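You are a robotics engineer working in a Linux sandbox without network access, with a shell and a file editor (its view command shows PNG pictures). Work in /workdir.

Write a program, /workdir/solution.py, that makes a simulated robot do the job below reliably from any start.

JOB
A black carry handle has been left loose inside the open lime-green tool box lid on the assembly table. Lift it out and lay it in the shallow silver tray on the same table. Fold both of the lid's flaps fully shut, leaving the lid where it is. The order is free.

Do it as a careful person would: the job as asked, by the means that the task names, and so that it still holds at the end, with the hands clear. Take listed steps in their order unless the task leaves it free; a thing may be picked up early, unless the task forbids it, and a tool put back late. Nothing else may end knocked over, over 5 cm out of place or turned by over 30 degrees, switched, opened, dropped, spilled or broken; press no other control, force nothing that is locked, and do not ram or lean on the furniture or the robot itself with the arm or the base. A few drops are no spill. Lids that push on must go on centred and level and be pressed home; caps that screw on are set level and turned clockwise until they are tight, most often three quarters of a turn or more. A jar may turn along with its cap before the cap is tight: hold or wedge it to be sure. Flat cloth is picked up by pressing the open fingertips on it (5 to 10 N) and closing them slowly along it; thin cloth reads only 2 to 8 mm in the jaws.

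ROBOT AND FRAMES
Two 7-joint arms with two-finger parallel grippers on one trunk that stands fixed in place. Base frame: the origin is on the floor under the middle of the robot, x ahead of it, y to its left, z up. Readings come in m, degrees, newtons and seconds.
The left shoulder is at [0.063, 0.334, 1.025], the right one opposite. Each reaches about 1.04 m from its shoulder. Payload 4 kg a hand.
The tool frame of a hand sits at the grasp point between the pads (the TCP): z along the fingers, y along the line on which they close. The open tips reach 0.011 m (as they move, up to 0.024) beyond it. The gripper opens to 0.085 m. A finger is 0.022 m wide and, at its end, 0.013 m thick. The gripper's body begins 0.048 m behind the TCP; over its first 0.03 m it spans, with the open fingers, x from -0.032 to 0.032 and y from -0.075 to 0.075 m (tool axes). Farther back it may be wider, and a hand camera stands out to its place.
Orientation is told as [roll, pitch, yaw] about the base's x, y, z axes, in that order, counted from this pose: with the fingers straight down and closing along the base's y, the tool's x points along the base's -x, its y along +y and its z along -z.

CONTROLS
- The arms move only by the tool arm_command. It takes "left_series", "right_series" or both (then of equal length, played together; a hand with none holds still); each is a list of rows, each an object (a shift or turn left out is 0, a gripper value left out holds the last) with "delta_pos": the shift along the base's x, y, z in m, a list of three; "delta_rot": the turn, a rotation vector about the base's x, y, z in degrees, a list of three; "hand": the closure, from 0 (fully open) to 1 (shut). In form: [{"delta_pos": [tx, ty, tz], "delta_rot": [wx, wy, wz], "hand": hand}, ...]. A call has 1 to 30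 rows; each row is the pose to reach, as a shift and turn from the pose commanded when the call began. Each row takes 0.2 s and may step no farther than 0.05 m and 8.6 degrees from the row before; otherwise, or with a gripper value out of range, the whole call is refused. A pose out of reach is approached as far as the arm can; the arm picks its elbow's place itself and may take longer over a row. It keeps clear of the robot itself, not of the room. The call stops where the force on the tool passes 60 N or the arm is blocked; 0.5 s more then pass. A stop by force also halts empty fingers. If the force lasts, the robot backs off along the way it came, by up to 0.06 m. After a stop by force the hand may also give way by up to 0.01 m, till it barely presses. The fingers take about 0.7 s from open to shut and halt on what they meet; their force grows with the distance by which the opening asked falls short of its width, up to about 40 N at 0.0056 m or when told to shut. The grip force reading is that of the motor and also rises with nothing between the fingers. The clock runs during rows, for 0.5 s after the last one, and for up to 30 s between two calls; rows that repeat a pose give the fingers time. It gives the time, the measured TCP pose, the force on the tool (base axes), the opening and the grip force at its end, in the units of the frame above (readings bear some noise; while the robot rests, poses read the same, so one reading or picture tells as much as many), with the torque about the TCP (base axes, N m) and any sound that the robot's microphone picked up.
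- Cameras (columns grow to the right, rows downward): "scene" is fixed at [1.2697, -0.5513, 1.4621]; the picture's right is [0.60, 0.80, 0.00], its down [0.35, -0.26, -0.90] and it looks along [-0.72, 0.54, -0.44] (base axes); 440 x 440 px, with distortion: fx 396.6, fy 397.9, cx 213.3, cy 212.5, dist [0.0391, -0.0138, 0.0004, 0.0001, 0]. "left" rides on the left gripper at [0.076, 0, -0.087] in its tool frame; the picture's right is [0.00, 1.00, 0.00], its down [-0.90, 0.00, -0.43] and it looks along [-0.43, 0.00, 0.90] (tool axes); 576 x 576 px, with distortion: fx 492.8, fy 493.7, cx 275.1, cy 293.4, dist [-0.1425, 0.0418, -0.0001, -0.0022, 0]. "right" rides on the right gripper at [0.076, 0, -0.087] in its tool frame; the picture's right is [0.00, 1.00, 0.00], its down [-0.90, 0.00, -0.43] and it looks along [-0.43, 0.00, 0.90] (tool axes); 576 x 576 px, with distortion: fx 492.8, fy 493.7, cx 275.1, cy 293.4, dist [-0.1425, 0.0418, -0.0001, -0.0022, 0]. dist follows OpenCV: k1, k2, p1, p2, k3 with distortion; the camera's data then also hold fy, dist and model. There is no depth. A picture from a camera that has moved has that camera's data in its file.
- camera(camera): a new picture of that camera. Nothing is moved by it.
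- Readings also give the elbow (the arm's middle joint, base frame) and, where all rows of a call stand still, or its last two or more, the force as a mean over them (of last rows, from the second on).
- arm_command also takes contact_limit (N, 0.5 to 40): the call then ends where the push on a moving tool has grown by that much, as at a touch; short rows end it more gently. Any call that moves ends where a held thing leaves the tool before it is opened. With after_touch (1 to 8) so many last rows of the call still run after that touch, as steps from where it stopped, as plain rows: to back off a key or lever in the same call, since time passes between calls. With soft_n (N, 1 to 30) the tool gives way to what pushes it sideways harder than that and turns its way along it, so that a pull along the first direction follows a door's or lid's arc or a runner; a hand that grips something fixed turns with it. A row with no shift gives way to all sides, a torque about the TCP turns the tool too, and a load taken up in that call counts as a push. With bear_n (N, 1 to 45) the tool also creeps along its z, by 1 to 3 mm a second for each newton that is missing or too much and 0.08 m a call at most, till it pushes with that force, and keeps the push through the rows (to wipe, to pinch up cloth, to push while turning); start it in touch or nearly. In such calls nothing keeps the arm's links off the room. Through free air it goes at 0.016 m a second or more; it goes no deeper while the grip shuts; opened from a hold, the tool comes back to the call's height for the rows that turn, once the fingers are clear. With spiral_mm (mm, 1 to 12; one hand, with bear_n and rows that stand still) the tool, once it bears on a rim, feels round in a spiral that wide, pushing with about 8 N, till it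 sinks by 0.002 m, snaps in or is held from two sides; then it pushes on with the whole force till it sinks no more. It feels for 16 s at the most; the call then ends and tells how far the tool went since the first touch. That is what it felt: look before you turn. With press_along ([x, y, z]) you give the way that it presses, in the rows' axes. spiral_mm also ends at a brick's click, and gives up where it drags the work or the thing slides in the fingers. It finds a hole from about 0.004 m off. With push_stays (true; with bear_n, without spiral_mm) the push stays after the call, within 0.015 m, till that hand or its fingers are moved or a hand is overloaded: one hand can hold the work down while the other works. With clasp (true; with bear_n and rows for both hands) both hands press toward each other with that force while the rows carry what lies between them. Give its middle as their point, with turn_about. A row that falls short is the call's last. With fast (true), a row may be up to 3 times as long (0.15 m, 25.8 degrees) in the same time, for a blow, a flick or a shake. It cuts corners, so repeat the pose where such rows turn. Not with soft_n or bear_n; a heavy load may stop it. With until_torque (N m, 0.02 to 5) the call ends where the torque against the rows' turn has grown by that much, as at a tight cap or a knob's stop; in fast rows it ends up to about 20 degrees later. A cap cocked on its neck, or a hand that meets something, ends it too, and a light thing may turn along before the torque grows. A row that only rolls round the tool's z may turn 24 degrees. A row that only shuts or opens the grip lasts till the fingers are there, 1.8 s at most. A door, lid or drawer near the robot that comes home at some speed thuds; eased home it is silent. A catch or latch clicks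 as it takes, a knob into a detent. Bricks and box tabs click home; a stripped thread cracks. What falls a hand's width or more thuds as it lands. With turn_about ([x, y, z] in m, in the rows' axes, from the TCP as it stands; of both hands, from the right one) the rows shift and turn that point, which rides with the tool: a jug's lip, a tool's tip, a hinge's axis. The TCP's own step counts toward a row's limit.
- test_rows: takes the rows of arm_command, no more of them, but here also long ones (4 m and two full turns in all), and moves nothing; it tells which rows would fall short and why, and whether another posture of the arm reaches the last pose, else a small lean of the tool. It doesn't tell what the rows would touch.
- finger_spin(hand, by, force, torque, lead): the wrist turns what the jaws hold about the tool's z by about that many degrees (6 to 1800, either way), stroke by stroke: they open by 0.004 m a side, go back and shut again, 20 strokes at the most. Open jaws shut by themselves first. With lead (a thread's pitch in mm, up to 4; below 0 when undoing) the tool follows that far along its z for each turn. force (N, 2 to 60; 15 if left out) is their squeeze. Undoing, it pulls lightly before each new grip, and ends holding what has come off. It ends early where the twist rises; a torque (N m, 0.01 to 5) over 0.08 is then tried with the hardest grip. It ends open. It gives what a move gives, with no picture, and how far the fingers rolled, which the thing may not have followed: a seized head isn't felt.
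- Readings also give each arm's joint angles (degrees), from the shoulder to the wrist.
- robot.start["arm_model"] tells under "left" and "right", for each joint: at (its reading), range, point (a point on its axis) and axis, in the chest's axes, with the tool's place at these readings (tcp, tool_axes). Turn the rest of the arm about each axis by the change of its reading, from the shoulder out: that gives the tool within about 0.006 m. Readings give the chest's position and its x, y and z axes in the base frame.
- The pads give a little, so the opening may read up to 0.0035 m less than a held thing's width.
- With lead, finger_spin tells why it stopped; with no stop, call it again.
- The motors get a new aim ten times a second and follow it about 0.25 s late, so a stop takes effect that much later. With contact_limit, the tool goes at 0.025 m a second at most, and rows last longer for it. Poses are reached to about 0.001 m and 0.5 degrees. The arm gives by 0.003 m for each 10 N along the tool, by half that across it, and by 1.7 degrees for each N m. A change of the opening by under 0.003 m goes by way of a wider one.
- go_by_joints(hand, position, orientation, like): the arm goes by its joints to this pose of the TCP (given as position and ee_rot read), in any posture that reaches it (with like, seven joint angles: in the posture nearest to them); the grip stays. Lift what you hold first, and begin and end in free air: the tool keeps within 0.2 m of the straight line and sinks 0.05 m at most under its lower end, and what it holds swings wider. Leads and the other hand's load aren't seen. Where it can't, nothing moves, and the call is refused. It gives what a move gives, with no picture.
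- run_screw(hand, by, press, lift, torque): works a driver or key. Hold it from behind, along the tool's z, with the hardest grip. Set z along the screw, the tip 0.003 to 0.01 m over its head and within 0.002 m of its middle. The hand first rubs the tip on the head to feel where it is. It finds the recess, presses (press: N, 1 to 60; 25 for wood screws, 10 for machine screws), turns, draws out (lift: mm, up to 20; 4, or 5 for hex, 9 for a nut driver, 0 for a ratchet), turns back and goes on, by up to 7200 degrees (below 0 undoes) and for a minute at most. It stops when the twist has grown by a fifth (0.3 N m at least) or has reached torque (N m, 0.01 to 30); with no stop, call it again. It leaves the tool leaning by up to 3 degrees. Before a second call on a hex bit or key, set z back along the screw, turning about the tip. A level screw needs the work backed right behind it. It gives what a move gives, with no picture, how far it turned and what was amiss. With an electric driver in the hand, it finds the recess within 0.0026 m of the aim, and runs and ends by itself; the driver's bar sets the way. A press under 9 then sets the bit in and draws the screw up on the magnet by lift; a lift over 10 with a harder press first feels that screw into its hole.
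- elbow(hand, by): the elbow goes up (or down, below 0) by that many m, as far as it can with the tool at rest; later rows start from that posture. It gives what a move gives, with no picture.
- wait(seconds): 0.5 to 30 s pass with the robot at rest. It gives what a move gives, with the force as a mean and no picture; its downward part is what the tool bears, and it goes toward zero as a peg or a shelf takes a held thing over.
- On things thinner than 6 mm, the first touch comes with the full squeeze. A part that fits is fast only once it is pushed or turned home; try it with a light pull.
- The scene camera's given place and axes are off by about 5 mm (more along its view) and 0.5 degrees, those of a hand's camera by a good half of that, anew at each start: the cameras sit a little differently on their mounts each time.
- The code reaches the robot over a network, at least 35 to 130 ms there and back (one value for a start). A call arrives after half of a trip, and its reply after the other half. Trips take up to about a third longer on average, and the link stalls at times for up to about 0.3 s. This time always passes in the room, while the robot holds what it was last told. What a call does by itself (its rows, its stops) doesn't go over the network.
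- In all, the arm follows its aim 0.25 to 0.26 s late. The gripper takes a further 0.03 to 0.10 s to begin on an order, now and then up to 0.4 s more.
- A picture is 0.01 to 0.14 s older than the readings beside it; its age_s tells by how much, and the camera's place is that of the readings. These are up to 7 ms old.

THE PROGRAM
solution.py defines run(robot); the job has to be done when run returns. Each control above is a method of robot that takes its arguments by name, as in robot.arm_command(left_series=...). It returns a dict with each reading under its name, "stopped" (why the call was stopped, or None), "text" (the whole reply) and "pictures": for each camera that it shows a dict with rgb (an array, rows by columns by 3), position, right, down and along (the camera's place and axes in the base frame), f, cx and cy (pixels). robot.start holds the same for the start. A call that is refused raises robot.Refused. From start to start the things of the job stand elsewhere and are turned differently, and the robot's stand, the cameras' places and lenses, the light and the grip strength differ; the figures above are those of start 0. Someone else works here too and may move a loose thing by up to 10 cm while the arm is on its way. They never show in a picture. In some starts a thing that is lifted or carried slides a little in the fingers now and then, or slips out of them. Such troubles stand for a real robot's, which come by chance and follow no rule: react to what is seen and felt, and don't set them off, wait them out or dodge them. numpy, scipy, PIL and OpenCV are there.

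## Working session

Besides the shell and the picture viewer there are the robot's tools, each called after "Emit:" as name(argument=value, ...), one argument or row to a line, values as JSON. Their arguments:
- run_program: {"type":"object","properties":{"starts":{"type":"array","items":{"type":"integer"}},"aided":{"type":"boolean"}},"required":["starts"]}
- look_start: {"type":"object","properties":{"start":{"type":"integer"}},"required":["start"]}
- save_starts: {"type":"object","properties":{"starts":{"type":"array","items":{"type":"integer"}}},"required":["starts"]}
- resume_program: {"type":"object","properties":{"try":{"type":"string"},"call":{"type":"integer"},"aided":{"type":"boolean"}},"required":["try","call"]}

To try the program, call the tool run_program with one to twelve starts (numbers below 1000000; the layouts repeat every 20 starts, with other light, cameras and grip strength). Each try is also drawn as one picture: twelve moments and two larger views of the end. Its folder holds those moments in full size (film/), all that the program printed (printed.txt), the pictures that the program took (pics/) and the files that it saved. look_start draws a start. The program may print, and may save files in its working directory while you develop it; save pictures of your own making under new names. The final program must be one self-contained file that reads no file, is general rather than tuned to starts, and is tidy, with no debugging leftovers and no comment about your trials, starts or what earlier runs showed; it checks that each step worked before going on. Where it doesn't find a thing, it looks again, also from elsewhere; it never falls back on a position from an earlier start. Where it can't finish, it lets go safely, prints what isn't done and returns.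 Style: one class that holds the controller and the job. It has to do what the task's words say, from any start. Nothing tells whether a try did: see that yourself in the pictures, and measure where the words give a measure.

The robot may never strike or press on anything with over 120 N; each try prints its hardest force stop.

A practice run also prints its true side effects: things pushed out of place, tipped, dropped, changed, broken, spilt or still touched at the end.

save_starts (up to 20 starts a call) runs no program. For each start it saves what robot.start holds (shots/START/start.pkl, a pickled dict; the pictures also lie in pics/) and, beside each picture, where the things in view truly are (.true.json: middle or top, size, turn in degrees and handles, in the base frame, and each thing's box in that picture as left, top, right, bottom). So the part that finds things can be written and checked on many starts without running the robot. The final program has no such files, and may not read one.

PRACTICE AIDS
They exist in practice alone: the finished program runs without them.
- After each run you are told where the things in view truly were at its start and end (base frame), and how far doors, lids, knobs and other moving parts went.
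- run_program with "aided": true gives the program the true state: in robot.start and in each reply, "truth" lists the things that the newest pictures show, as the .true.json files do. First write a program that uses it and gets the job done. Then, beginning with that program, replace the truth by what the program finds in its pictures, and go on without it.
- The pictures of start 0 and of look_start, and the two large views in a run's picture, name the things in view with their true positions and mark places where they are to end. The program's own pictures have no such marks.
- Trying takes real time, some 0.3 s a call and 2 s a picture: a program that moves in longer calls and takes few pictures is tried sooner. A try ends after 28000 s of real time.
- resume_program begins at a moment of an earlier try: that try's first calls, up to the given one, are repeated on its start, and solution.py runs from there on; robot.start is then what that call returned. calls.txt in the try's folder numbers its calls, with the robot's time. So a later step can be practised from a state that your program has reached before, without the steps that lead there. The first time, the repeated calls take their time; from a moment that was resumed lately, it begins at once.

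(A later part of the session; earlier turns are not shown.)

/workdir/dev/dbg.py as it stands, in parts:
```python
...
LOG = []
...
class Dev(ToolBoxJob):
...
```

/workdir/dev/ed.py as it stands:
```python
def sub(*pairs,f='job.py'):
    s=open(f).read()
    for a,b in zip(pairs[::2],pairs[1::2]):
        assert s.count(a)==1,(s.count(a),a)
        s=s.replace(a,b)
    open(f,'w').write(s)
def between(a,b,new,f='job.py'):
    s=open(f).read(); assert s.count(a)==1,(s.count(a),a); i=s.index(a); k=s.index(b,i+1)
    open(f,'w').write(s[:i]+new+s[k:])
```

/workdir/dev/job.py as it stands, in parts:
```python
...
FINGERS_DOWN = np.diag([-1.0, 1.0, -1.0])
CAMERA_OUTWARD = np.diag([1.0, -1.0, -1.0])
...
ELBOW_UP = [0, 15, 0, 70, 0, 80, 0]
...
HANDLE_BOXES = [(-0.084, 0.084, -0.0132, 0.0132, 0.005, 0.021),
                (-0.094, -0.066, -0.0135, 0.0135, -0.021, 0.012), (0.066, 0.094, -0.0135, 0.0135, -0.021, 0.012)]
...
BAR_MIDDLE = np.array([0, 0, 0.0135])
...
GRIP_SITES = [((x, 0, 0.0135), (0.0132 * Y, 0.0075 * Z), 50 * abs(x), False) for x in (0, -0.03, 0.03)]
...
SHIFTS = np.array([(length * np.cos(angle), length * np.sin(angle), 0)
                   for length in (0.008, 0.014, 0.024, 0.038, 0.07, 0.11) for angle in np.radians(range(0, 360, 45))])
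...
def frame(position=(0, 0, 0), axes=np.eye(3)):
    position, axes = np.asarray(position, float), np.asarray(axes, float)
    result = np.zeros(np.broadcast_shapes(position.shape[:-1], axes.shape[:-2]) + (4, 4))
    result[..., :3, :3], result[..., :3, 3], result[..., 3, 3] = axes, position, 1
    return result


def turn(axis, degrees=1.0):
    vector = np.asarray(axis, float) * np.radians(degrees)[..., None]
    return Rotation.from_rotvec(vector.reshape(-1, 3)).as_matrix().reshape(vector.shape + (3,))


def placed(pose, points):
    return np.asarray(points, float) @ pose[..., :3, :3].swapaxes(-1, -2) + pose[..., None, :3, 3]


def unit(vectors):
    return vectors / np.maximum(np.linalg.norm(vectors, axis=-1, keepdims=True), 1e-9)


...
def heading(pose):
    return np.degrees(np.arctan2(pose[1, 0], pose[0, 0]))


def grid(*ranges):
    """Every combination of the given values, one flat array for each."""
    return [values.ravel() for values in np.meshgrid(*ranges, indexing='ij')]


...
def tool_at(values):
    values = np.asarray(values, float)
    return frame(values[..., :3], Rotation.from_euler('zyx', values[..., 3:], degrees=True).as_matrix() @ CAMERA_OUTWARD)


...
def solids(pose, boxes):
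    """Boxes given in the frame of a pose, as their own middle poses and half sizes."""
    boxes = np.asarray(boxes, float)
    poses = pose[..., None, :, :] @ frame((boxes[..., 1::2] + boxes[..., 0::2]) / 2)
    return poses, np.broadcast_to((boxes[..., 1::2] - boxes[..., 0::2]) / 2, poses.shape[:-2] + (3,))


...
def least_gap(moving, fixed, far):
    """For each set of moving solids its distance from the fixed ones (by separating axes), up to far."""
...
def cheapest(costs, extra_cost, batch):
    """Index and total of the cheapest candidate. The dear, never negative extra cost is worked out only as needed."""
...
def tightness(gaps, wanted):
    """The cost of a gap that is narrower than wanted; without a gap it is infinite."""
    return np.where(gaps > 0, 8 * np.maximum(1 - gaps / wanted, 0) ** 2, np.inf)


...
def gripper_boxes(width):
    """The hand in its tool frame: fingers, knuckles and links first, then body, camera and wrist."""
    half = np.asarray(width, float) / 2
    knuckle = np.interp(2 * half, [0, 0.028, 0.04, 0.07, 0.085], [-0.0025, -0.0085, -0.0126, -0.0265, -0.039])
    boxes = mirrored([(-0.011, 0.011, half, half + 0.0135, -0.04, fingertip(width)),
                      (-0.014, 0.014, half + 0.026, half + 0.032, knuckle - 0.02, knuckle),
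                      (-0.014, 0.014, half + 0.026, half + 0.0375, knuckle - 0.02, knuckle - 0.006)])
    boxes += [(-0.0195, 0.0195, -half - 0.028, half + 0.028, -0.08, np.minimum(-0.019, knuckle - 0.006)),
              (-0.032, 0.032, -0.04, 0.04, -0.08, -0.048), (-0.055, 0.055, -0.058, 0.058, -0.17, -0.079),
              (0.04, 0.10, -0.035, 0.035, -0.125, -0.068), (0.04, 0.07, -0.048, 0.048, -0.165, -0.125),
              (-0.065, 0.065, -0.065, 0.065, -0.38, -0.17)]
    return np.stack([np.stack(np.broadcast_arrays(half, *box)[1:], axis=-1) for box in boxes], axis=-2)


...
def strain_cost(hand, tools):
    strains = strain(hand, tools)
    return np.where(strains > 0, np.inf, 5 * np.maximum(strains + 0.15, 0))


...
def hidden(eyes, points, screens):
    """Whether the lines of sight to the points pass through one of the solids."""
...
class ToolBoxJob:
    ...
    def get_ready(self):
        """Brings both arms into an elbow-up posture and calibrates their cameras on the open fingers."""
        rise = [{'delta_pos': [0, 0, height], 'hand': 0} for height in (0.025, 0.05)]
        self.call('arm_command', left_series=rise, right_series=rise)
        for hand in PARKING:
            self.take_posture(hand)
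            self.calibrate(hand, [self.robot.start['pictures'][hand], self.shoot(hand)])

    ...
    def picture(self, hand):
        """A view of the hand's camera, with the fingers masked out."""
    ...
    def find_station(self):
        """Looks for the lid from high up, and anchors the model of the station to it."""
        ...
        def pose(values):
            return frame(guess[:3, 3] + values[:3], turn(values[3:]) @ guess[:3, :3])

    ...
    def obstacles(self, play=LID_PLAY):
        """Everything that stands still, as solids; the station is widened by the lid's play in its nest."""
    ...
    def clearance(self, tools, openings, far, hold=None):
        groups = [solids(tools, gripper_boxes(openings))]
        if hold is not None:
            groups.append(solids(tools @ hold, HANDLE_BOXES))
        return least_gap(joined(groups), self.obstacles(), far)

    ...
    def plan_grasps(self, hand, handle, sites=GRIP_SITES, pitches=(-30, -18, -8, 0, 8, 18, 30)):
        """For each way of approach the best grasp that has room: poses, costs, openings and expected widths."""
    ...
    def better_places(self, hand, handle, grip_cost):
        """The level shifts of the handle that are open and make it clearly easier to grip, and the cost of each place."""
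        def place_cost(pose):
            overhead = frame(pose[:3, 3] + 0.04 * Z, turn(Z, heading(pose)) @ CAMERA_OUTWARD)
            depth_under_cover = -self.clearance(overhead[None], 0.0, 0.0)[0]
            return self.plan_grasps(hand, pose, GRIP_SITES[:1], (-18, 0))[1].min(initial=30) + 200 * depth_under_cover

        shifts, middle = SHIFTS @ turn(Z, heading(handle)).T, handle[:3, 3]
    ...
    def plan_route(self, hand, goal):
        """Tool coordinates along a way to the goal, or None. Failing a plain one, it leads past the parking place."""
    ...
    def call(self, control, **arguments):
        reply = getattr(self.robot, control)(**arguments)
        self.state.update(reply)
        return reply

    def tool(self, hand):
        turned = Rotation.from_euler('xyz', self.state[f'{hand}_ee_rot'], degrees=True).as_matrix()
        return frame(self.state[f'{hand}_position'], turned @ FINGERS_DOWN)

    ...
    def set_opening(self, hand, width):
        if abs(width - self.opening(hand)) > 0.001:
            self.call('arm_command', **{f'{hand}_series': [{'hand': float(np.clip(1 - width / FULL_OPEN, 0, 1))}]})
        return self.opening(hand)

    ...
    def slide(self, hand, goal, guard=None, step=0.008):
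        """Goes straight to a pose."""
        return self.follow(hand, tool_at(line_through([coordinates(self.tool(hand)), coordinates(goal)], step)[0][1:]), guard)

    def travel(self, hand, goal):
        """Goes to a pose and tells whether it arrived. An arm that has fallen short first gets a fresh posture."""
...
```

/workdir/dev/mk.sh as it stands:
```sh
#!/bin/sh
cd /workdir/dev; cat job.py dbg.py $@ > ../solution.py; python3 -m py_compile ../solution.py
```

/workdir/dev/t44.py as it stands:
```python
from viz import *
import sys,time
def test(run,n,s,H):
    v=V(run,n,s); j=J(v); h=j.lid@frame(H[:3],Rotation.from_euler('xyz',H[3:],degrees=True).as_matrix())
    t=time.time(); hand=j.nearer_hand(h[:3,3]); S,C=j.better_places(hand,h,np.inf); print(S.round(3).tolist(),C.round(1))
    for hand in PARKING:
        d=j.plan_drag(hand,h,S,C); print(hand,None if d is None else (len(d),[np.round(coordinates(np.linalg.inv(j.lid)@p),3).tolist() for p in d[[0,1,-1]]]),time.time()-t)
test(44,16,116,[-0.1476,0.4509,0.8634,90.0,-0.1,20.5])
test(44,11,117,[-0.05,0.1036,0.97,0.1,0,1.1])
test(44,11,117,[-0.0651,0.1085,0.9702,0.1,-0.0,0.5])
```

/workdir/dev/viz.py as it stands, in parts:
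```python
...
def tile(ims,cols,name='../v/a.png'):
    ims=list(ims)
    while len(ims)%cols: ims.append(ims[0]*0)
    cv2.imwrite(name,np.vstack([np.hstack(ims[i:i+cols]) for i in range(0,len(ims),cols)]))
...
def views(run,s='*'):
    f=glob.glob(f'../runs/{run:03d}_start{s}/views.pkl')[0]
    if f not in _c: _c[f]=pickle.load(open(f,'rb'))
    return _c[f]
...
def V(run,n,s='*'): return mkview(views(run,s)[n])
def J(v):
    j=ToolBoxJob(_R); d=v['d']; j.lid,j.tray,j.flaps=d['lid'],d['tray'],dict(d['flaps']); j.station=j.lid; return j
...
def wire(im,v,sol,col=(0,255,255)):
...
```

```bash
cd /workdir; head -c 1500 ex10.py; echo ------; head -c 1200 ex11.py; echo -----; head -c 1200 ex12.py; grep -ln "go_by_joints" dev/b*.py; for f in dev/b*.py; do echo "## $f"; head -c 500 $f; done
```

```text
import io,contextlib
def run(robot):
    b=B(robot); out=[]
    with contextlib.redirect_stdout(io.StringIO()):
        try: go(b,out)
        except Exception as e: out.append(repr(e))
    open('log.txt','w').write('\n'.join(out)+'\n')
def go(b,out):
    T=tr(b); L=np.array(T['tool box lid number one']['centre'])*[1,1,0]
    gbj(b,'left',[0.50,0.45,1.22],rot(Y,-10)@ori(0,0,180),[0,15,0,70,0,80,0])
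    # edge of the left press's middle plate, at y = 0.892
    def probe(R,back,hand,y0,x=-0.10,yend=0.895):
        b.move('left',L+[x,y0,1.024-back],R,hand=hand);b.move('left',L+[x,y0,1.024-back],R,hand=hand)
        b.move('left',L+[x,yend,1.024-back],R,step=0.005,contact_limit=2.5)
        p=b.pose('left')[0]-L; s=b.st['stopped']
        b.move('left',L+[x,y0,1.024-back],R,hand=hand)
        return f"{back}:{0.892-p[1]:.4f}"+('' if s else '?')
    R=ori(0,0,180)
    b.move('left',L+[-0.10,0.75,1.06],R)
    for w in (0.085,0.045,0.0):
        out.append(f'y w={w} '+' '.join(probe(R,k,1-w/0.085,0.80) for k in (-0.005,0.015,0.03,0.045,0.06,0.08,0.10,0.13,0.15)))
    b.move('left',L+[-0.10,0.75,1.06],R)
    for yaw in (90,270):
        R=ori(0,0,180); b.move('left',L+[-0.10,0.73,1.06],R)
        R=ori(0,0,yaw); b.move('left',L+[-0.10,0.73,1.06],R)
        out.append(f'x yaw={yaw} '+' '.join(probe(R,k,0.47,0.765) for k in (-0.005,0.015,0.03,0.045,0.06,0.08,0.10,0.13,0.15)))
        b.move('left',L+[-0.10,0.73,1.06],R)
------
import io,contextlib
def run(robot):
    b=B(robot); out=[]
    with contextlib.redirect_stdout(io.StringIO()):
        try: go(b,out)
        except Exception as e: out.append(repr(e))
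    open('log.txt','w').write('\n'.join(out)+'\n')
def go(b,out):
    T=tr(b); L=np.array(T['tool box lid number one']['centre'])*[1,1,0]
    gbj(b,'left',[0.42,0.32,1.2],ori(0,0,180),[0,15,0,70,0,80,0])
    def probe(a,c,R,hand):
        b.move('left',L+a,R,hand=hand);b.move('left',L+a,R,hand=hand)
        b.move('left',L+c,R,step=0.004,contact_limit=3)
        p=b.pose('left')[0]-L; s=b.st['stopped']
        b.move('left',L+a,R,hand=hand)
        return p if s else p*np.nan
    R=ori(0,0,180); x=-0.295
    top=probe([x,0.51,1.07],[x,0.51,1.03],R,1)[2]-0.024
    b.move('left',L+[x,0.58,1.07],R)
    edge=probe([x,0.58,top+0.005],[x,0.53,top+0.005],R,1)[1]-0.013
    out.append(f'top {top} edge {edge}')
    for w in (0.04,0.0,0.07):
        b.move('left',L+[x,0.60,1.08],R)
        s=f'w={w} '
        for d in (0.004,0.010,0.015,0.02,0.025,0.03,0.035,0.04):
            y=edge+w/2+d
            s+=f"{d}:{top-probe([x,y,top+0.035],[x,y,top-0.10],R,1-w/0.085)[2]:.4f} "
        out.append(s)
    for yaw in-----
import io,contextlib
def run(robot):
    b=B(robot); out=[]
    with contextlib.redirect_stdout(io.StringIO()):
        try: go(b,out)
        except Exception as e: out.append(repr(e))
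    open('log.txt','w').write('\n'.join(out)+'\n')
def go(b,out):
    T=tr(b); L=np.array(T['tool box lid number one']['centre'])*[1,1,0]
    gbj(b,'right',[0.55,-0.28,1.25],rot(Y,-25)@ori(0,0,180),[0,15,0,70,0,80,0]); b.shot('right')
    def lid(): return np.array(tr(b)['tool box lid number one']['centre'])*[1,1,0]
    R=rot(X,-28)@ori(0,0,180); x=-0.135
    b.move('right',L+[x,-0.06,1.12],R,hand=0.53)
    for w in (0.04,0.028):
        s=f'w={w} (y,z) of the divider top in the tool frame: '
        for lat in (0.026,0.032,0.037,0.042,0.047,0.052,0.057):
            L=lid(); y=-0.0325-lat+(0.04-w)/2
            b.move('right',L+[x,y,1.012],R,hand=1-w/0.085);b.move('right',L+[x,y,1.012],R)
            b.move('right',L+[x,y,0.979],R,step=0.003,contact_limit=2.5)
            p,Q=b.pose('right'); q=Q.T@(lid()+[x,-0.0325,0.9807]-p)
            s+=f"({abs(q[1])-w/2:.4f},{q[2]:.4f}{'' if b.st['stopped'] else ' free'} f{tr(b)['right flap of lid number one']['now']}) "
            b.move('right',L+[x,y,1.01## dev/b1.py
def body(j):
    j.find_lid()
    for side,name in ((1,'left'),(-1,'right')):
        j.find_lid()
        hand='right'; start=j.flaps[side]
        def tr(tag):
            j.picture(hand); t=j.truth.get(name+' flap of lid number one')
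            print(tag, t and t['now'], end='; ')
        entry = j.flap_pose(side, start, 0.04, 0.018)
        j.set_opening(hand, 0.04); j.travel(hand, frame(0.04 * Z) @ entry); j.slide(hand, entry, guard=5)
        for angles in (np.r_[start, np.arange(start, 1## dev/b2.py
def body(j):
    H=j.find_handle(placed(j.lid,[(-0.055,0.1,0.97)])[0])
    f=j.follow
    def follow(hand,poses,guard=None,openings=None):
        if guard==12:
            for part in np.array_split(poses,8):
                r=f(hand,part,guard); j.picture(hand)
                print(fmt(j,j.tool(hand)),j.state[hand+'_ft_force'],j.tr('carry handle'),j.truth['tool box lid number one']['centre'])
            return r
        return f(hand,poses,guard,openings)
    j.follow=follow
    print(j.drag## dev/b3.py
def body(j):
    j.find_lid(); j.move_handle()
## dev/b4.py
def body(j):
    j.set_opening('left',FULL_OPEN)
    for c in ((-0.08,0.80,1.0,0,-20,40),(-0.2,0.80,0.97,0,-40,40),(-0.02,0.80,0.97,0,-15,50),(-0.05,0.68,1.0,0,-20,-30)):
        T=j.lid@tool_at(c); print(strain('left',T), j.travel('left',T)); j.picture('left')
    print(j.truth['left press ram'],j.truth['right press ram'])
## dev/b5.py
def move_to(j,H,T,hand):
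    grasps,costs,openings,widths=j.plan_grasps(hand,H); best=(np.inf,)
    for Tq in [frame(T[:3,3],turn(Z,a)@T[:3,:3]) for a in range(0,360,30 if T[1,3]>0.3 else 180)]:
        tools=Tq@np.linalg.inv(H)@grasps
        c=costs+sum(strain_cost(hand,t)+tightness(j.clearance(t,widths+0.016,0.008),0.008) for t in (frame(0.002*Z)@tools,frame(0.03*Z)@tools))
        k=c.argmin()
        if c[k]<best[0]: best=(c[k],dict(hand=hand,handle=H,grasp=grasps[k],opening=openings[k],wid## dev/b6.py
def body(j):
    print(j.state['left_joint angles'])
    g=j.lid@tool_at((-0.278, 0.782, 0.935, 0, 0, -20))
    j.slide('left',j.tool('left')@frame(-0.03*Z))
    print(j.travel('left',g), j.state['left_joint angles'])
    j.move_handle()
    j.shut_flaps()
    j.withdraw()
## dev/b7.py
def body(j):
    HANDLE_SEARCH[0]=(-0.17,0.39); j.lid_is_empty=False; j.undone={'handle':1,1:1,-1:1}
    j.attempt(j.move_handle); j.withdraw()
## dev/b8.py
def body(j):
    j.lid_is_empty=False; j.undone={'handle':1,1:1,-1:1}; h='right'; L=j.lid
    j.take_turn(h); j.set_opening(h,0)
    tip=lambda x,y,z,lean: L@frame((x,y,z),turn(X,lean)@turn(Z,-90.)@CAMERA_OUTWARD)@frame(-fingertip(0)*Z)
    P=[tip(-0.155,0.285,0.872,5.),tip(-0.15,0.33,0.87,18.),tip(-0.13,0.38,0.868,32.),tip(-0.13,0.425,0.868,43.)]
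    LOG.append(str(j.clearance(np.array(P),0.,0.03)))
    j.travel(h,P[0])
    for p in P[1:]: j.slide(h,p,guard=10)
    j.slide(h,j.tool(h)@frame(-0.
```

```bash
cd /workdir/dev; cat > b9.py <<'E'

def run(robot):
    j = Dev(robot); j.get_ready(); out=[]
    def gbj(hand,T):
        turned = Rotation.from_matrix(T[:3, :3] @ FINGERS_DOWN).as_euler('xyz', degrees=True)
        j.call('go_by_joints', hand=hand, position=T[:3, 3].tolist(), orientation=turned.tolist(), like=ELBOW_UP)
    j.slide('left', tool_at((0.42,0.30,1.18,0,0,0)), step=0.03); j.set_opening('left',0)
    gbj('right', tool_at((0.42,-0.10,1.36,90,0,0))[...] if 0 else frame((0.42,-0.10,1.33),turn(X,70.)@turn(Z,90.)@CAMERA_OUTWARD))
    for yaw in (0,45,90,135):
        j.slide('left', tool_at((0.42,0.30,1.18,-yaw,0,0)), step=0.03)
        j.picture('right'); j.views[-1]['other']=j.tool('left')
    pickle.dump(j.views, open('views.pkl', 'wb'))
E
./mk.sh b9.py
```

```text
(no output)
```

Emit:
run_program(
  starts=[0],
  aided=true,
)

```text
start 0: the program ran to its end; ended at 34 s after 16 calls; force stops 0; side effects: none; picture: runs/045_start0/film.png
truly, at the start (base frame, m): carry handle middle [0.64, -0.205, 0.97], turned -90.0 degrees; weighing tray top [0.624, 0.587, 0.854], turned -27.0 degrees; left flap of lid number one middle [0.703, -0.155, 1.03], turned to 91.0 degrees (shut 0.0, open 98.0); right flap of lid number one middle [0.703, -0.403, 1.03], turned to 88.0 degrees (shut 0.0, open 98.0); left closing rod middle [0.548, -0.118, 0.981], turned to -0.0 degrees (shut 0.0, open 80.0); right closing rod middle [0.548, -0.443, 0.981], turned to -0.0 degrees (shut 0.0, open 80.0); tool box lid number one middle [0.702, -0.279, 0.967], turned -90.0 degrees;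 right press ram middle [0.678, 0.214, 0.948], slid to 0.0 (shut 0.0, open 0.05)
truly, at the end (base frame, m): carry handle middle [0.64, -0.205, 0.97], turned -90.0 degrees; weighing tray top [0.624, 0.587, 0.854], turned -27.0 degrees; left flap of lid number one middle [0.703, -0.155, 1.03], turned to 91.0 degrees (shut 0.0, open 98.0); right flap of lid number one middle [0.703, -0.403, 1.03], turned to 88.0 degrees (shut 0.0, open 98.0); right press ram middle [0.678, 0.214, 0.948], slid to 0.0 (shut 0.0, open 0.05); left closing rod middle [0.548, -0.118, 0.981], turned to -0.0 degrees (shut 0.0, open 80.0)
truly, parts that move: left flap of lid number one turns from 0 (shut) to 98 (open) degrees: 91 at the start, 91 to 91 on the way, 91 at the end; right flap of lid number one turns from 0 (shut) to 98 (open) degrees: 88 at the start, 88 to 88 on the way, 88 at the end; left closing rod turns from 0 (shut) to 80 (open) degrees: -0 at the start, -0 to -0 on the way, -0 at the end; right closing rod turns from 0 (shut) to 80 (open) degrees: -0 at the start, -0 to -0 on the way, -0 at the end; right press ram slides from 0 (shut) to 50 (open) mm: 0 at the start, 0 to 0 on the way, 0 at the end
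```

```bash
cd /workdir/dev; cat > t46.py <<'E'
from viz import *
ims=[]
for n in range(4):
    v=V(45,n,0); im=np.uint8(v['rgb'][...,::-1]).copy(); T=v['d']['other']
    wire(im,v,solids(T,gripper_boxes(0.)[6:])); ims.append(im)
tile(ims,2)
E
python3 t46.py
```

```text
(no output)
```

View /workdir/v/a.png

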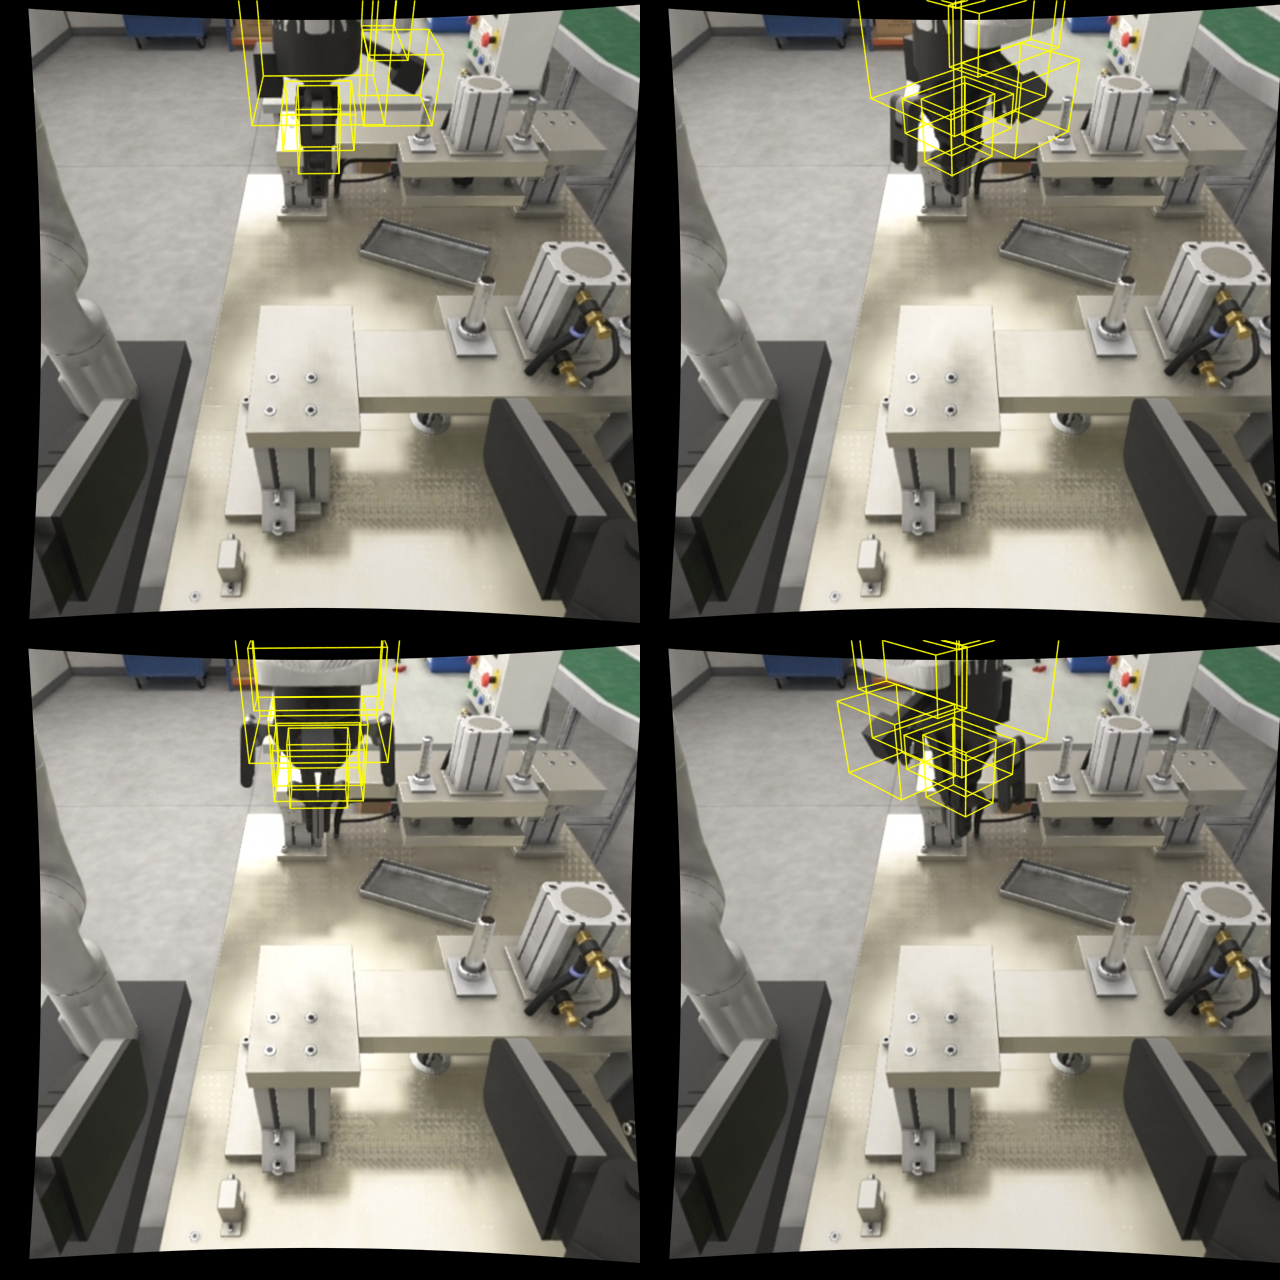

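```bash
cd /workdir/dev; sed -i 's/frame((0.42,-0.10,1.33),turn(X,70.)/frame((0.42,-0.02,1.33),turn(X,92.)/; s/(0.42,0.30,1.18,-yaw,0,0)/(0.42,0.36,1.08,-yaw,0,0)/' b9.py; ./mk.sh b9.py
```

```text
(no output)
```

Emit:
run_program(
  starts=[0],
  aided=true,
)

```text
start 0: the program ran to its end; ended at 36 s after 16 calls; force stops 0; side effects: none; picture: runs/046_start0/film.png
truly, at the start (base frame, m): carry handle middle [0.64, -0.205, 0.97], turned -90.0 degrees; weighing tray top [0.624, 0.587, 0.854], turned -27.0 degrees; left flap of lid number one middle [0.703, -0.155, 1.03], turned to 91.0 degrees (shut 0.0, open 98.0); right flap of lid number one middle [0.703, -0.403, 1.03], turned to 88.0 degrees (shut 0.0, open 98.0); left closing rod middle [0.548, -0.118, 0.981], turned to -0.0 degrees (shut 0.0, open 80.0); right closing rod middle [0.548, -0.443, 0.981], turned to -0.0 degrees (shut 0.0, open 80.0); tool box lid number one middle [0.702, -0.279, 0.967], turned -90.0 degrees; right press ram middle [0.678, 0.214, 0.948], slid to 0.0 (shut 0.0, open 0.05)
truly, at the end (base frame, m): carry handle middle [0.64, -0.205, 0.97], turned -90.0 degrees; weighing tray top [0.624, 0.587, 0.854], turned -27.0 degrees; left flap of lid number one middle [0.703, -0.155, 1.03], turned to 91.0 degrees (shut 0.0, open 98.0); right flap of lid number one middle [0.703, -0.403, 1.03], turned to 88.0 degrees (shut 0.0, open 98.0); right press ram middle [0.678, 0.214, 0.948], slid to 0.0 (shut 0.0, open 0.05); weighing tray middle [0.624, 0.587, 0.858], turned -27.0 degrees; left closing rod middle [0.548, -0.118, 0.981], turned to -0.0 degrees (shut 0.0, open 80.0); left press ram middle [0.695, 0.68, 0.95], slid to 0.0 (shut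 0.0, open 0.05)
truly, parts that move: left flap of lid number one turns from 0 (shut) to 98 (open) degrees: 91 at the start, 91 to 91 on the way, 91 at the end; right flap of lid number one turns from 0 (shut) to 98 (open) degrees: 88 at the start, 88 to 88 on the way, 88 at the end; left closing rod turns from 0 (shut) to 80 (open) degrees: -0 at the start, -0 to -0 on the way, -0 at the end; right closing rod turns from 0 (shut) to 80 (open) degrees: -0 at the start, -0 to -0 on the way, -0 at the end; right press ram slides from 0 (shut) to 50 (open) mm: 0 at the start, 0 to 0 on the way, 0 at the end; left press ram slides from 0 (shut) to 50 (open) mm: 0 at the start, 0 to 0 on the way, 0 at the end
```

```bash
cd /workdir/dev; cat > t46.py <<'E'
from viz import *
ims=[]
for n in range(4):
    v=V(46,n,0); im=np.uint8(v['rgb'][...,::-1]).copy(); T=v['d']['other']
    wire(im,v,solids(T,gripper_boxes(0.)[[6,7,8,11]])); ims.append(cv2.resize(im[:560,190:450],None,fx=1.4,fy=1.4))
tile(ims,4)
E
python3 t46.py
```

```text
(no output)
```

View /workdir/v/a.png

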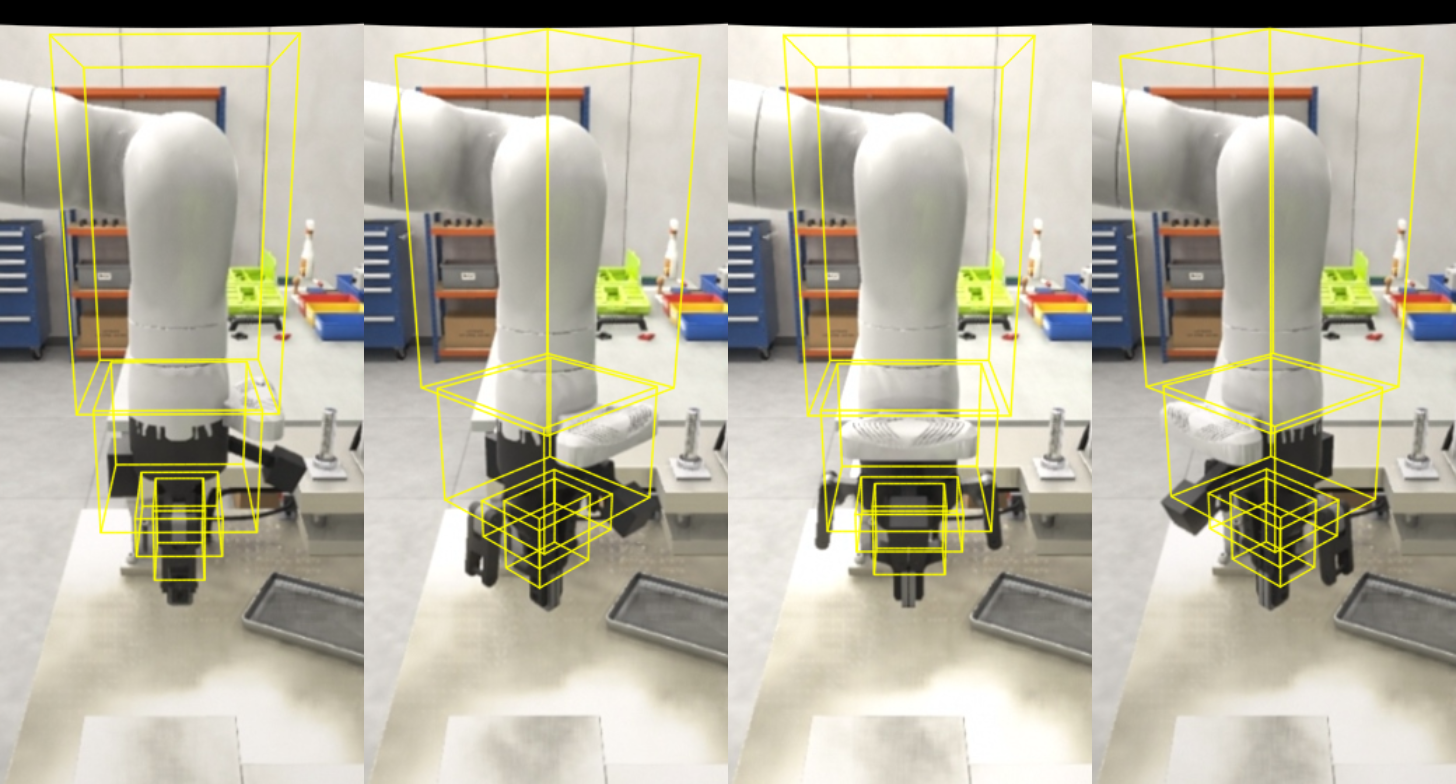

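```bash
cd /workdir; grep -l "yaw=90" runs/*/log.txt | head -2 | xargs cat | cut -c1-250 | head -12; cd dev; cp job.py /tmp/job_keep.py; sed -i 's/(-0.065, 0.065, -0.065, 0.065, -0.38, -0.17)/(-0.048, 0.048, -0.048, 0.048, -0.36, -0.17)/' job.py; python3 t45.py | sed 's/np.float64//g' | tail -22; cp /tmp/job_keep.py job.py
```

```text
y w=0.085 -0.005:0.0532 0.015:0.0559 0.03:0.0699 0.045:0.0779 0.06:0.0784 0.08:0.0676 0.1:0.0515 0.13:0.0566 0.15:0.0891
y w=0.045 -0.005:0.0359 0.015:0.0596 0.03:0.0594 0.045:0.0590 0.06:0.0548 0.08:0.0488 0.1:0.0510 0.13:0.0565 0.15:0.0844
y w=0.0 -0.005:0.0123 0.015:0.0341 0.03:0.0363 0.045:0.0379 0.06:0.0391 0.08:0.0395 0.1:0.0502 0.13:0.0563 0.15:0.0898
x yaw=90 -0.005:0.0094 0.015:0.0178 0.03:0.0181 0.045:0.0184 0.06:0.0181 0.08:0.0512 0.1:0.0508 0.13:0.0512 0.15:0.1261
x yaw=270 -0.005:0.0092 0.015:0.0386 0.03:0.0401 0.045:0.0403 0.06:0.0411 0.08:0.0866 0.1:0.0936 0.13:0.0867 0.15:0.0782
top 1.0301 edge 0.5423
w=0.04 0.004:-0.0223 0.01:-0.0204 0.015:0.0126 0.02:0.0126 0.025:0.0126 0.03:0.0127 0.035:0.0154 0.04:nan 
w=0.0 0.004:-0.0238 0.01:-0.0200 0.015:0.0023 0.02:0.0027 0.025:0.0024 0.03:0.0030 0.035:0.0348 0.04:0.0885 
w=0.07 0.004:-0.0161 0.01:-0.0123 0.015:0.0248 0.02:0.0267 0.025:0.0264 0.03:0.0265 0.035:0.0289 0.04:nan 
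yaw=90 0.008:-0.0224 0.014:0.0159 0.022:0.0773 0.03:0.0774 0.04:0.0832 0.048:0.0833 0.056:0.0834 
yaw=270 0.008:-0.0223 0.014:0.0160 0.022:0.0776 0.03:0.0774 0.04:0.0835 0.048:0.0833 0.056:nan 0.07:nan 0.09:nan 0.1:nan 
0.0031 3 0.3 0 270 50 9 [(0.62), (-0.15)]
-0.0005 3 0.6 0 180 55 27 [(0.81), (0.6)]
-0.0023 3 0.85 0 270 45 -18 [(-0.18), (-0.21)]
-0.0028 3 -0.4 0 270 55 18 [(0.74), (-0.02)]
-0.0037 5 0.6 0 180 60 27 [(0.86), (0.49)]
-0.0049 3 0.0 0 180 50 0 [(0.27), (0.24)]
-0.0054 3 -0.4 0 180 55 27 [(0.81), (0.61)]
-0.0059 0 0.85 0 270 50 0 [(0.5), (-0.16)]
-0.0065 3 0.85 0 270 45 18 [(0.64), (-0.21)]
-0.0073 1 -0.4 0 180 55 18 [(0.73), (0.55)]
-0.0076 2 -0.4 0 270 50 -36 [(0.01), (0.01)]
-0.0079 3 0.85 0 0 45 0 [(0.15), (-0.26)]
-0.0082 1 -0.4 0 0 50 -9 [(0.1), (-0.15)]
-0.0089 3 -0.4 0 270 45 9 [(0.31), (-0.25)]
-0.0092 0 0.3 0 270 55 9 [(0.73), (-0.05)]
-0.0096 0 0.85 0 180 55 18 [(0.95), (0.73)]
-0.01 0 -0.4 0 0 50 -27 [(-0.06), (-0.06)]
-0.0104 0 0.0 0 180 50 -9 [(0.32), (0.32)]
-0.0108 1 0.0 0 180 55 27 [(0.85), (0.84)]
-0.011 3 0.85 0 270 40 9 [(0.2), (-0.34)]
left -0.0001 0 0.85 0 270 45 -27
right 0.0031 3 0.3 0 270 50 9
```

```bash
cd /workdir/dev; cat > b9.py <<'E'

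def run(robot):
    j = Dev(robot); j.get_ready(); j.find_station(); out=[]
    e=np.array([-0.30,0.5423,1.03]); j.set_opening('left',0)
    for yaw in (0,-45,-90):
        for roll,back in ((35,0.10),(40,0.14),(50,0.18),(55,0.22),(58,0.26)):
            R=tool_at((0,0,0,yaw,0,roll))[:3,:3]; n=turn(X,float(roll))@Y
            T=lambda d: j.station@frame(e+d*n+back*R[:,2],R)
            if not j.travel('left',T(0.10)): out.append(f'{yaw} {back} no way'); continue
            free=j.slide('left',T(0.036),guard=3,step=0.004)
            q=placed(np.linalg.inv(j.tool('left'))@j.station,[e])[0]
            out.append(f"{yaw} {back} free={free} r={np.hypot(*q[:2]):.4f} z={q[2]:.3f} tq={j.state['left_wrist_torque']}")
            j.slide('left',T(0.10))
    open('log.txt','w').write('\n'.join(out+LOG))
E
./mk.sh b9.py
```

```text
(no output)
```

Emit:
run_program(
  starts=[3],
  aided=true,
)

```text
start 3: the program ran to its end; ended at 143 s after 67 calls; force stops 0; side effects: none; picture: runs/047_start3/film.png
truly, at the start (base frame, m): carry handle middle [0.69, -0.255, 0.97], turned -90.0 degrees; left flap of lid number one middle [0.753, -0.205, 1.03], turned to 91.0 degrees (shut 0.0, open 98.0); right flap of lid number one middle [0.753, -0.453, 1.03], turned to 88.0 degrees (shut 0.0, open 98.0); left closing rod middle [0.598, -0.168, 0.981], turned to -0.0 degrees (shut 0.0, open 80.0); right press ram middle [0.728, 0.164, 0.948], slid to 0.0 (shut 0.0, open 0.05)
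truly, at the end (base frame, m): carry handle middle [0.69, -0.255, 0.97], turned -90.0 degrees; weighing tray top [0.796, 0.527, 0.854], turned 142.0 degrees; left flap of lid number one middle [0.753, -0.205, 1.03], turned to 91.0 degrees (shut 0.0, open 98.0); right flap of lid number one middle [0.753, -0.453, 1.03], turned to 88.0 degrees (shut 0.0, open 98.0); left closing rod middle [0.598, -0.168, 0.981], turned to -0.0 degrees (shut 0.0, open 80.0); right closing rod middle [0.598, -0.493, 0.981], turned to -0.0 degrees (shut 0.0, open 80.0); left press ram middle [0.745, 0.63, 0.95], slid to 0.0 (shut 0.0, open 0.05); tool box lid number one middle [0.752, -0.329, 0.967], turned -90.0 degrees; weighing tray middle [0.796, 0.527, 0.858], turned 142.0 degrees; right press ram middle [0.728, 0.164, 0.948], slid to 0.0 (shut 0.0, open 0.05)
truly, parts that move: left flap of lid number one turns from 0 (shut) to 98 (open) degrees: 91 at the start, 91 to 91 on the way, 91 at the end; right flap of lid number one turns from 0 (shut) to 98 (open) degrees: 88 at the start, 88 to 88 on the way, 88 at the end; left closing rod turns from 0 (shut) to 80 (open) degrees: -0 at the start, -0 to -0 on the way, -0 at the end; right press ram slides from 0 (shut) to 50 (open) mm: 0 at the start, 0 to 0 on the way, 0 at the end; right closing rod turns from 0 (shut) to 80 (open) degrees: -0 at the start, -0 to -0 on the way, -0 at the end; left press ram slides from 0 (shut) to 50 (open) mm: 0 at the start, 0 to 0 on the way, 0 at the end
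```

```bash
cd /workdir; cut -c1-170 runs/047_start3/log.txt | head -40
```

```text
0 0.1 free=False r=0.0467 z=-0.098 tq=[-0.04, -0.02, 0.04]
0 0.14 free=False r=0.0565 z=-0.140 tq=[0.02, 0.02, 0.03]
0 0.18 free=False r=0.0423 z=-0.181 tq=[-0.03, 0.0, 0.0]
0 0.22 free=True r=0.0382 z=-0.223 tq=[-0.01, 0.02, -0.01]
0 0.26 free=False r=0.0442 z=-0.259 tq=[0.0, -0.06, -0.03]
-45 0.1 free=False r=0.0744 z=-0.099 tq=[-0.12, -0.08, -0.02]
-45 0.14 free=False r=0.0797 z=-0.139 tq=[0.0, 0.01, 0.03]
-45 0.18 free=False r=0.0563 z=-0.179 tq=[-0.18, -0.03, 0.02]
-45 0.22 free=True r=0.0379 z=-0.220 tq=[-0.01, 0.03, -0.01]
-45 0.26 free=True r=0.0440 z=-0.259 tq=[-0.01, 0.0, -0.02]
-90 0.1 free=False r=0.0937 z=-0.099 tq=[0.01, 0.03, 0.01]
-90 0.14 free=False r=0.0804 z=-0.139 tq=[-0.01, 0.03, -0.01]
-90 0.18 free=False r=0.0545 z=-0.180 tq=[-0.05, -0.01, -0.07]
-90 0.22 free=True r=0.0376 z=-0.220 tq=[0.02, -0.04, -0.01]
-90 0.26 free=False r=0.0439 z=-0.260 tq=[0.0, 0.04, -0.03]
   #1 t=1.0 left stop=None ['left hand out of reach, approached as far as the arm can: row 2 (row 2: joint 6 at its end (1 is at the shoulder); short by 0.018 m and 1.0 d
#11 v3 find_lid -> None [ 0.7514 -0.3299] -0.01 (90.850,87.873) TRUE [ 0.752 -0.33 ] 91.0 88.0 [1s]
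#12 v3 set_opening(left,0) -> 0.000  [0s]
   #14 t=32.0 left stop=the force on the tool  [] T[-0.3, 0.637, 0.976, 0, 0, 35] F=[0.2, 0.0, 1.5]
   #17 t=38.3 left stop=the force on the tool  [] T[-0.3, 0.675, 0.959, 0, 0, 40] F=[-0.1, 0.5, 0.1]
   #20 t=45.1 left stop=the force on the tool  [] T[-0.301, 0.708, 0.946, 0, 0, 50] F=[-0.4, 0.3, -0.8]
#29 v3 take_posture -> None  [0s]
   #32 t=73.6 left stop=the force on the tool  [] T[-0.3, 0.66, 0.992, -45, 0, 35] F=[-1.2, 0.4, 1.1]
   #36 t=79.9 left stop=the force on the tool  [] T[-0.302, 0.692, 0.974, -45, 0, 40] F=[-0.2, 0.1, -0.6]
   #40 t=87.1 left stop=the force on the tool  [] T[-0.3, 0.715, 0.957, -45, 0, 50] F=[-0.4, 0.3, 1.0]
   #53 t=115.8 left stop=the force on the tool  [] T[-0.3, 0.676, 1.002, -90, 0, 35] F=[0.9, 1.0, 0.4]
   #56 t=120.9 left stop=the force on the tool  [] T[-0.3, 0.693, 0.974, -90, 0, 39] F=[-0.1, 0.4, 0.5]
   #60 t=127.5 left stop=the force on the tool  [] T[-0.3, 0.715, 0.956, -90, 0, 50] F=[-1.0, 0.6, 1.5]
```

```bash
cd /workdir/dev; cat > e48.py <<'E'
from ed import *
sub("""(-0.055, 0.055, -0.058, 0.058, -0.17, -0.079),
              (0.04, 0.10, -0.035, 0.035, -0.125, -0.068), (0.04, 0.07, -0.048, 0.048, -0.165, -0.125),
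              (-0.065, 0.065, -0.065, 0.065, -0.38, -0.17)]""",
"""(-0.052, 0.052, -0.052, 0.052, -0.17, -0.079),
              (0.04, 0.10, -0.035, 0.035, -0.125, -0.068), (0, 0.076, -0.057, 0.057, -0.175, -0.125),
              (-0.045, 0.045, -0.045, 0.045, -0.29, -0.17), (-0.06, 0.06, -0.06, 0.06, -0.37, -0.29)]""")
E
python3 e48.py; cat > t47.py <<'E'
from viz import *
v=V(44,16,116); j=J(v); H=[-0.1476,0.4509,0.8634,90.0,-0.1,20.5]
h=j.lid@frame(H[:3],Rotation.from_euler('xyz',H[3:],degrees=True).as_matrix())
S=SHIFTS@turn(Z,heading(h)).T
def d(pose):
    overhead = frame(pose[:3, 3] + 0.04 * Z, turn(Z, heading(pose)) @ CAMERA_OUTWARD)
    return -j.clearance(overhead[None], 0.0, 0.0)[0]
def d2(pose):
    x,lean,yaw=grid((-0.04,0,0.04),range(-40,41,20),(0,180))
    level=frame(placed(pose,BAR_MIDDLE+np.outer(x,X))+0.04*Z*0,turn(Z,heading(pose))@turn(X,lean)@turn(Z,yaw)@CAMERA_OUTWARD)@frame(-0.04*Z)
    return -j.clearance(level,0.,0.0).mean()
np.set_printoptions(linewidth=200,suppress=True)
for f in (d,d2): print(round(f(h),3)); print(np.array([f(frame(s)@h) for s in S]).reshape(6,8).round(3))
E
python3 t47.py
```

```text
0.048
[[0.048 0.048 0.048 0.048 0.048 0.048 0.048 0.048]
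 [0.048 0.048 0.048 0.048 0.048 0.048 0.048 0.048]
 [0.048 0.048 0.048 0.048 0.048 0.048 0.048 0.048]
 [0.048 0.048 0.048 0.048 0.048 0.048 0.048 0.048]
 [0.061 0.048 0.048 0.048 0.048 0.048 0.046 0.048]
 [0.062 0.048 0.03  0.048 0.048 0.025 0.017 0.048]]
0.046
[[0.047 0.048 0.047 0.047 0.046 0.046 0.046 0.046]
 [0.048 0.049 0.048 0.047 0.046 0.045 0.045 0.046]
 [0.05  0.051 0.048 0.048 0.045 0.043 0.044 0.046]
 [0.051 0.052 0.05  0.049 0.044 0.042 0.043 0.046]
 [0.056 0.052 0.048 0.05  0.044 0.038 0.039 0.049]
 [0.059 0.048 0.041 0.054 0.048 0.036 0.035 0.049]]
```

```bash
cd /workdir/dev; cat > e49.py <<'E'
from ed import *
sub("""        def place_cost(pose):
            overhead = frame(pose[:3, 3] + 0.04 * Z, turn(Z, heading(pose)) @ CAMERA_OUTWARD)
            depth_under_cover = -self.clearance(overhead[None], 0.0, 0.0)[0]
            return self.plan_grasps(hand, pose, GRIP_SITES[:1], (-18, 0))[1].min(initial=30) + 200 * depth_under_cover
""", """        along, leans, pitches = grid((-0.05, 0, 0.05), range(-45, 46, 3), (-15, 0, 15))
        rays = 0.3 * (turn(X, leans) @ turn(Y, pitches))[:, :, 2]

        def place_cost(pose):
            points = placed(pose, BAR_MIDDLE + np.outer(along, X))
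            covered = hidden(points + rays, points, self.obstacles(0)).mean()
            return self.plan_grasps(hand, pose, GRIP_SITES[:1], (-18, 0))[1].min(initial=30) + 60 * covered
""")
E
python3 e49.py; python3 t44.py
```

```text
[[-0.01, -0.022, 0.0], [-0.016, -0.035, 0.0], [0.013, -0.036, 0.0], [-0.029, -0.064, 0.0], [0.025, -0.065, 0.0], [-0.045, -0.1, 0.0], [0.039, -0.103, 0.0]] [60.5 58.1 59.  34.9 54.9 23.4 49.9]
left None 13.465346097946167
right None 14.977088451385498
[[0.0, -0.008, 0.0], [-0.01, -0.01, 0.0], [0.0, -0.014, 0.0], [0.01, -0.01, 0.0], [-0.017, -0.017, 0.0], [0.0, -0.024, 0.0], [-0.026, -0.027, 0.0], [0.001, -0.038, 0.0]] [49.5 48.9 33.2 48.9 29.6 23.1 20.5 16. ]
left (11, [[-0.119, 0.091, 1.018, -88.664, -35.802, 10.783], [-0.141, 0.089, 1.018, -88.664, -35.802, 10.783], [-0.136, 0.073, 1.018, -88.664, -35.802, 10.783]]) 2.1175146102905273
right (17, [[-0.05, 0.099, 1.017, 91.063, 0.285, 14.997], [-0.07, 0.097, 1.017, 91.063, 0.285, 14.997], [-0.049, 0.061, 1.017, 91.063, 0.285, 14.997]]) 3.3226072788238525
[[0.0, -0.008, 0.0], [-0.01, -0.01, 0.0], [0.0, -0.014, 0.0], [0.01, -0.01, 0.0], [-0.017, -0.017, 0.0], [0.0, -0.024, 0.0], [0.017, -0.017, 0.0], [0.0, -0.038, 0.0], [0.027, -0.027, 0.0]] [51.4 50.9 49.6 50.9 36.6 27.9 36.4 17.2 24.9]
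left (5, [[-0.134, 0.096, 1.018, -89.404, -35.869, 15.35], [-0.154, 0.094, 1.018, -89.404, -35.869, 15.35], [-0.134, 0.088, 1.018, -89.404, -35.869, 15.35]]) 1.4235000610351562
right (17, [[-0.065, 0.1, 1.017, -89.517, 0.129, 14.999], [-0.085, 0.098, 1.017, -89.517, 0.129, 14.999], [-0.065, 0.062, 1.017, -89.517, 0.129, 14.999]]) 2.635807514190674
```

```bash
cd /workdir/dev; cat > e50.py <<'E'
from ed import *
between("        touch, shift, strokes = grid(", "    def plan_route(self", '''        options = grid(np.argsort(costs)[:200], range(len(shifts)), (-0.02, 0.02, 0), (0, 0.15, 0.3))

        def walk(share, swing, touch, shift, stroke, righting):
            """The tool poses after a share of the way, as the hand rights itself, and the handle's poses."""
            moves = frame(share * shifts[shift] + swing * stroke[:, None] * unit(handle[:3, 0] * (1, 1, 0)))
            righted = frame(contacts[touch], turn(level[touch, :, 0], -share * righting * leans[touch]))
            return moves @ righted @ frame(-contacts[touch]) @ tools[touch], moves @ handle

        def extra_cost(chosen):
            totals = np.zeros(len(chosen))
            for share, swing in ((0.1, 1), (0.4, 0), (0.7, 1), (1, 1), (1, 0)):
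                poses, handles = walk(share, swing, *(option[chosen] for option in options))
                room = least_gap(solids(frame(0.01 * Z) @ handles, HANDLE_BOXES), self.obstacles(0), 0.002) + 0.003
                totals += tightness(np.minimum(self.clearance(poses, 0.0, 0.005), room), 0.005) / 3
            return totals + strain_cost(hand, poses @ frame(-0.03 * Z))

        touch, shift, stroke, righting = options
        best, _ = cheapest(costs[touch] + shift_costs[shift] + 40 * (stroke == 0) + 3 * righting, extra_cost, 500)
        if best is None:
            return None
        count = 2 * int(np.linalg.norm(shifts[shift[best]]) / 0.005 + 1)
        return np.array([walk(step / count, step % 2, *(option[[best]] for option in options))[0][0] for step in range(count + 1)])

''')
E
python3 e50.py; python3 t44.py
```

```text
[[-0.01, -0.022, 0.0], [-0.016, -0.035, 0.0], [0.013, -0.036, 0.0], [-0.029, -0.064, 0.0], [0.025, -0.065, 0.0], [-0.045, -0.1, 0.0], [0.039, -0.103, 0.0]] [60.5 58.1 59.  34.9 54.9 23.4 49.9]
left (31, [[-0.139, 0.425, 0.901, -75.346, -11.806, 49.935], [-0.121, 0.43, 0.901, -75.223, -11.908, 49.539], [-0.17, 0.367, 0.903, -71.975, -15.201, 38.071]]) 9.848174095153809
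right (31, [[-0.139, 0.425, 0.901, -75.346, -11.806, 49.935], [-0.121, 0.43, 0.901, -75.223, -11.908, 49.539], [-0.17, 0.367, 0.903, -71.975, -15.201, 38.071]]) 11.443016052246094
[[0.0, -0.008, 0.0], [-0.01, -0.01, 0.0], [0.0, -0.014, 0.0], [0.01, -0.01, 0.0], [-0.017, -0.017, 0.0], [0.0, -0.024, 0.0], [-0.026, -0.027, 0.0], [0.001, -0.038, 0.0]] [49.5 48.9 33.2 48.9 29.6 23.1 20.5 16. ]
left (11, [[-0.119, 0.091, 1.018, -88.664, -35.802, 10.783], [-0.141, 0.089, 1.018, -88.664, -35.804, 10.634], [-0.136, 0.074, 1.018, -88.658, -35.83, 9.287]]) 1.9881386756896973
right (17, [[-0.05, 0.099, 1.017, 91.063, 0.285, 14.997], [-0.07, 0.097, 1.017, 91.063, 0.285, 14.997], [-0.049, 0.061, 1.017, 91.063, 0.285, 14.997]]) 3.5342020988464355
[[0.0, -0.008, 0.0], [-0.01, -0.01, 0.0], [0.0, -0.014, 0.0], [0.01, -0.01, 0.0], [-0.017, -0.017, 0.0], [0.0, -0.024, 0.0], [0.017, -0.017, 0.0], [0.0, -0.038, 0.0], [0.027, -0.027, 0.0]] [51.4 50.9 49.6 50.9 36.6 27.9 36.4 17.2 24.9]
left (11, [[-0.134, 0.096, 1.018, -89.404, -35.869, 15.35], [-0.116, 0.095, 1.018, -89.403, -35.871, 15.125], [-0.151, 0.08, 1.018, -89.398, -35.888, 13.103]]) 1.4615840911865234
right (17, [[-0.065, 0.1, 1.017, 90.483, 0.129, 14.999], [-0.085, 0.098, 1.017, 90.483, 0.129, 14.999], [-0.065, 0.062, 1.017, 90.483, 0.129, 14.999]]) 2.6728525161743164
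```

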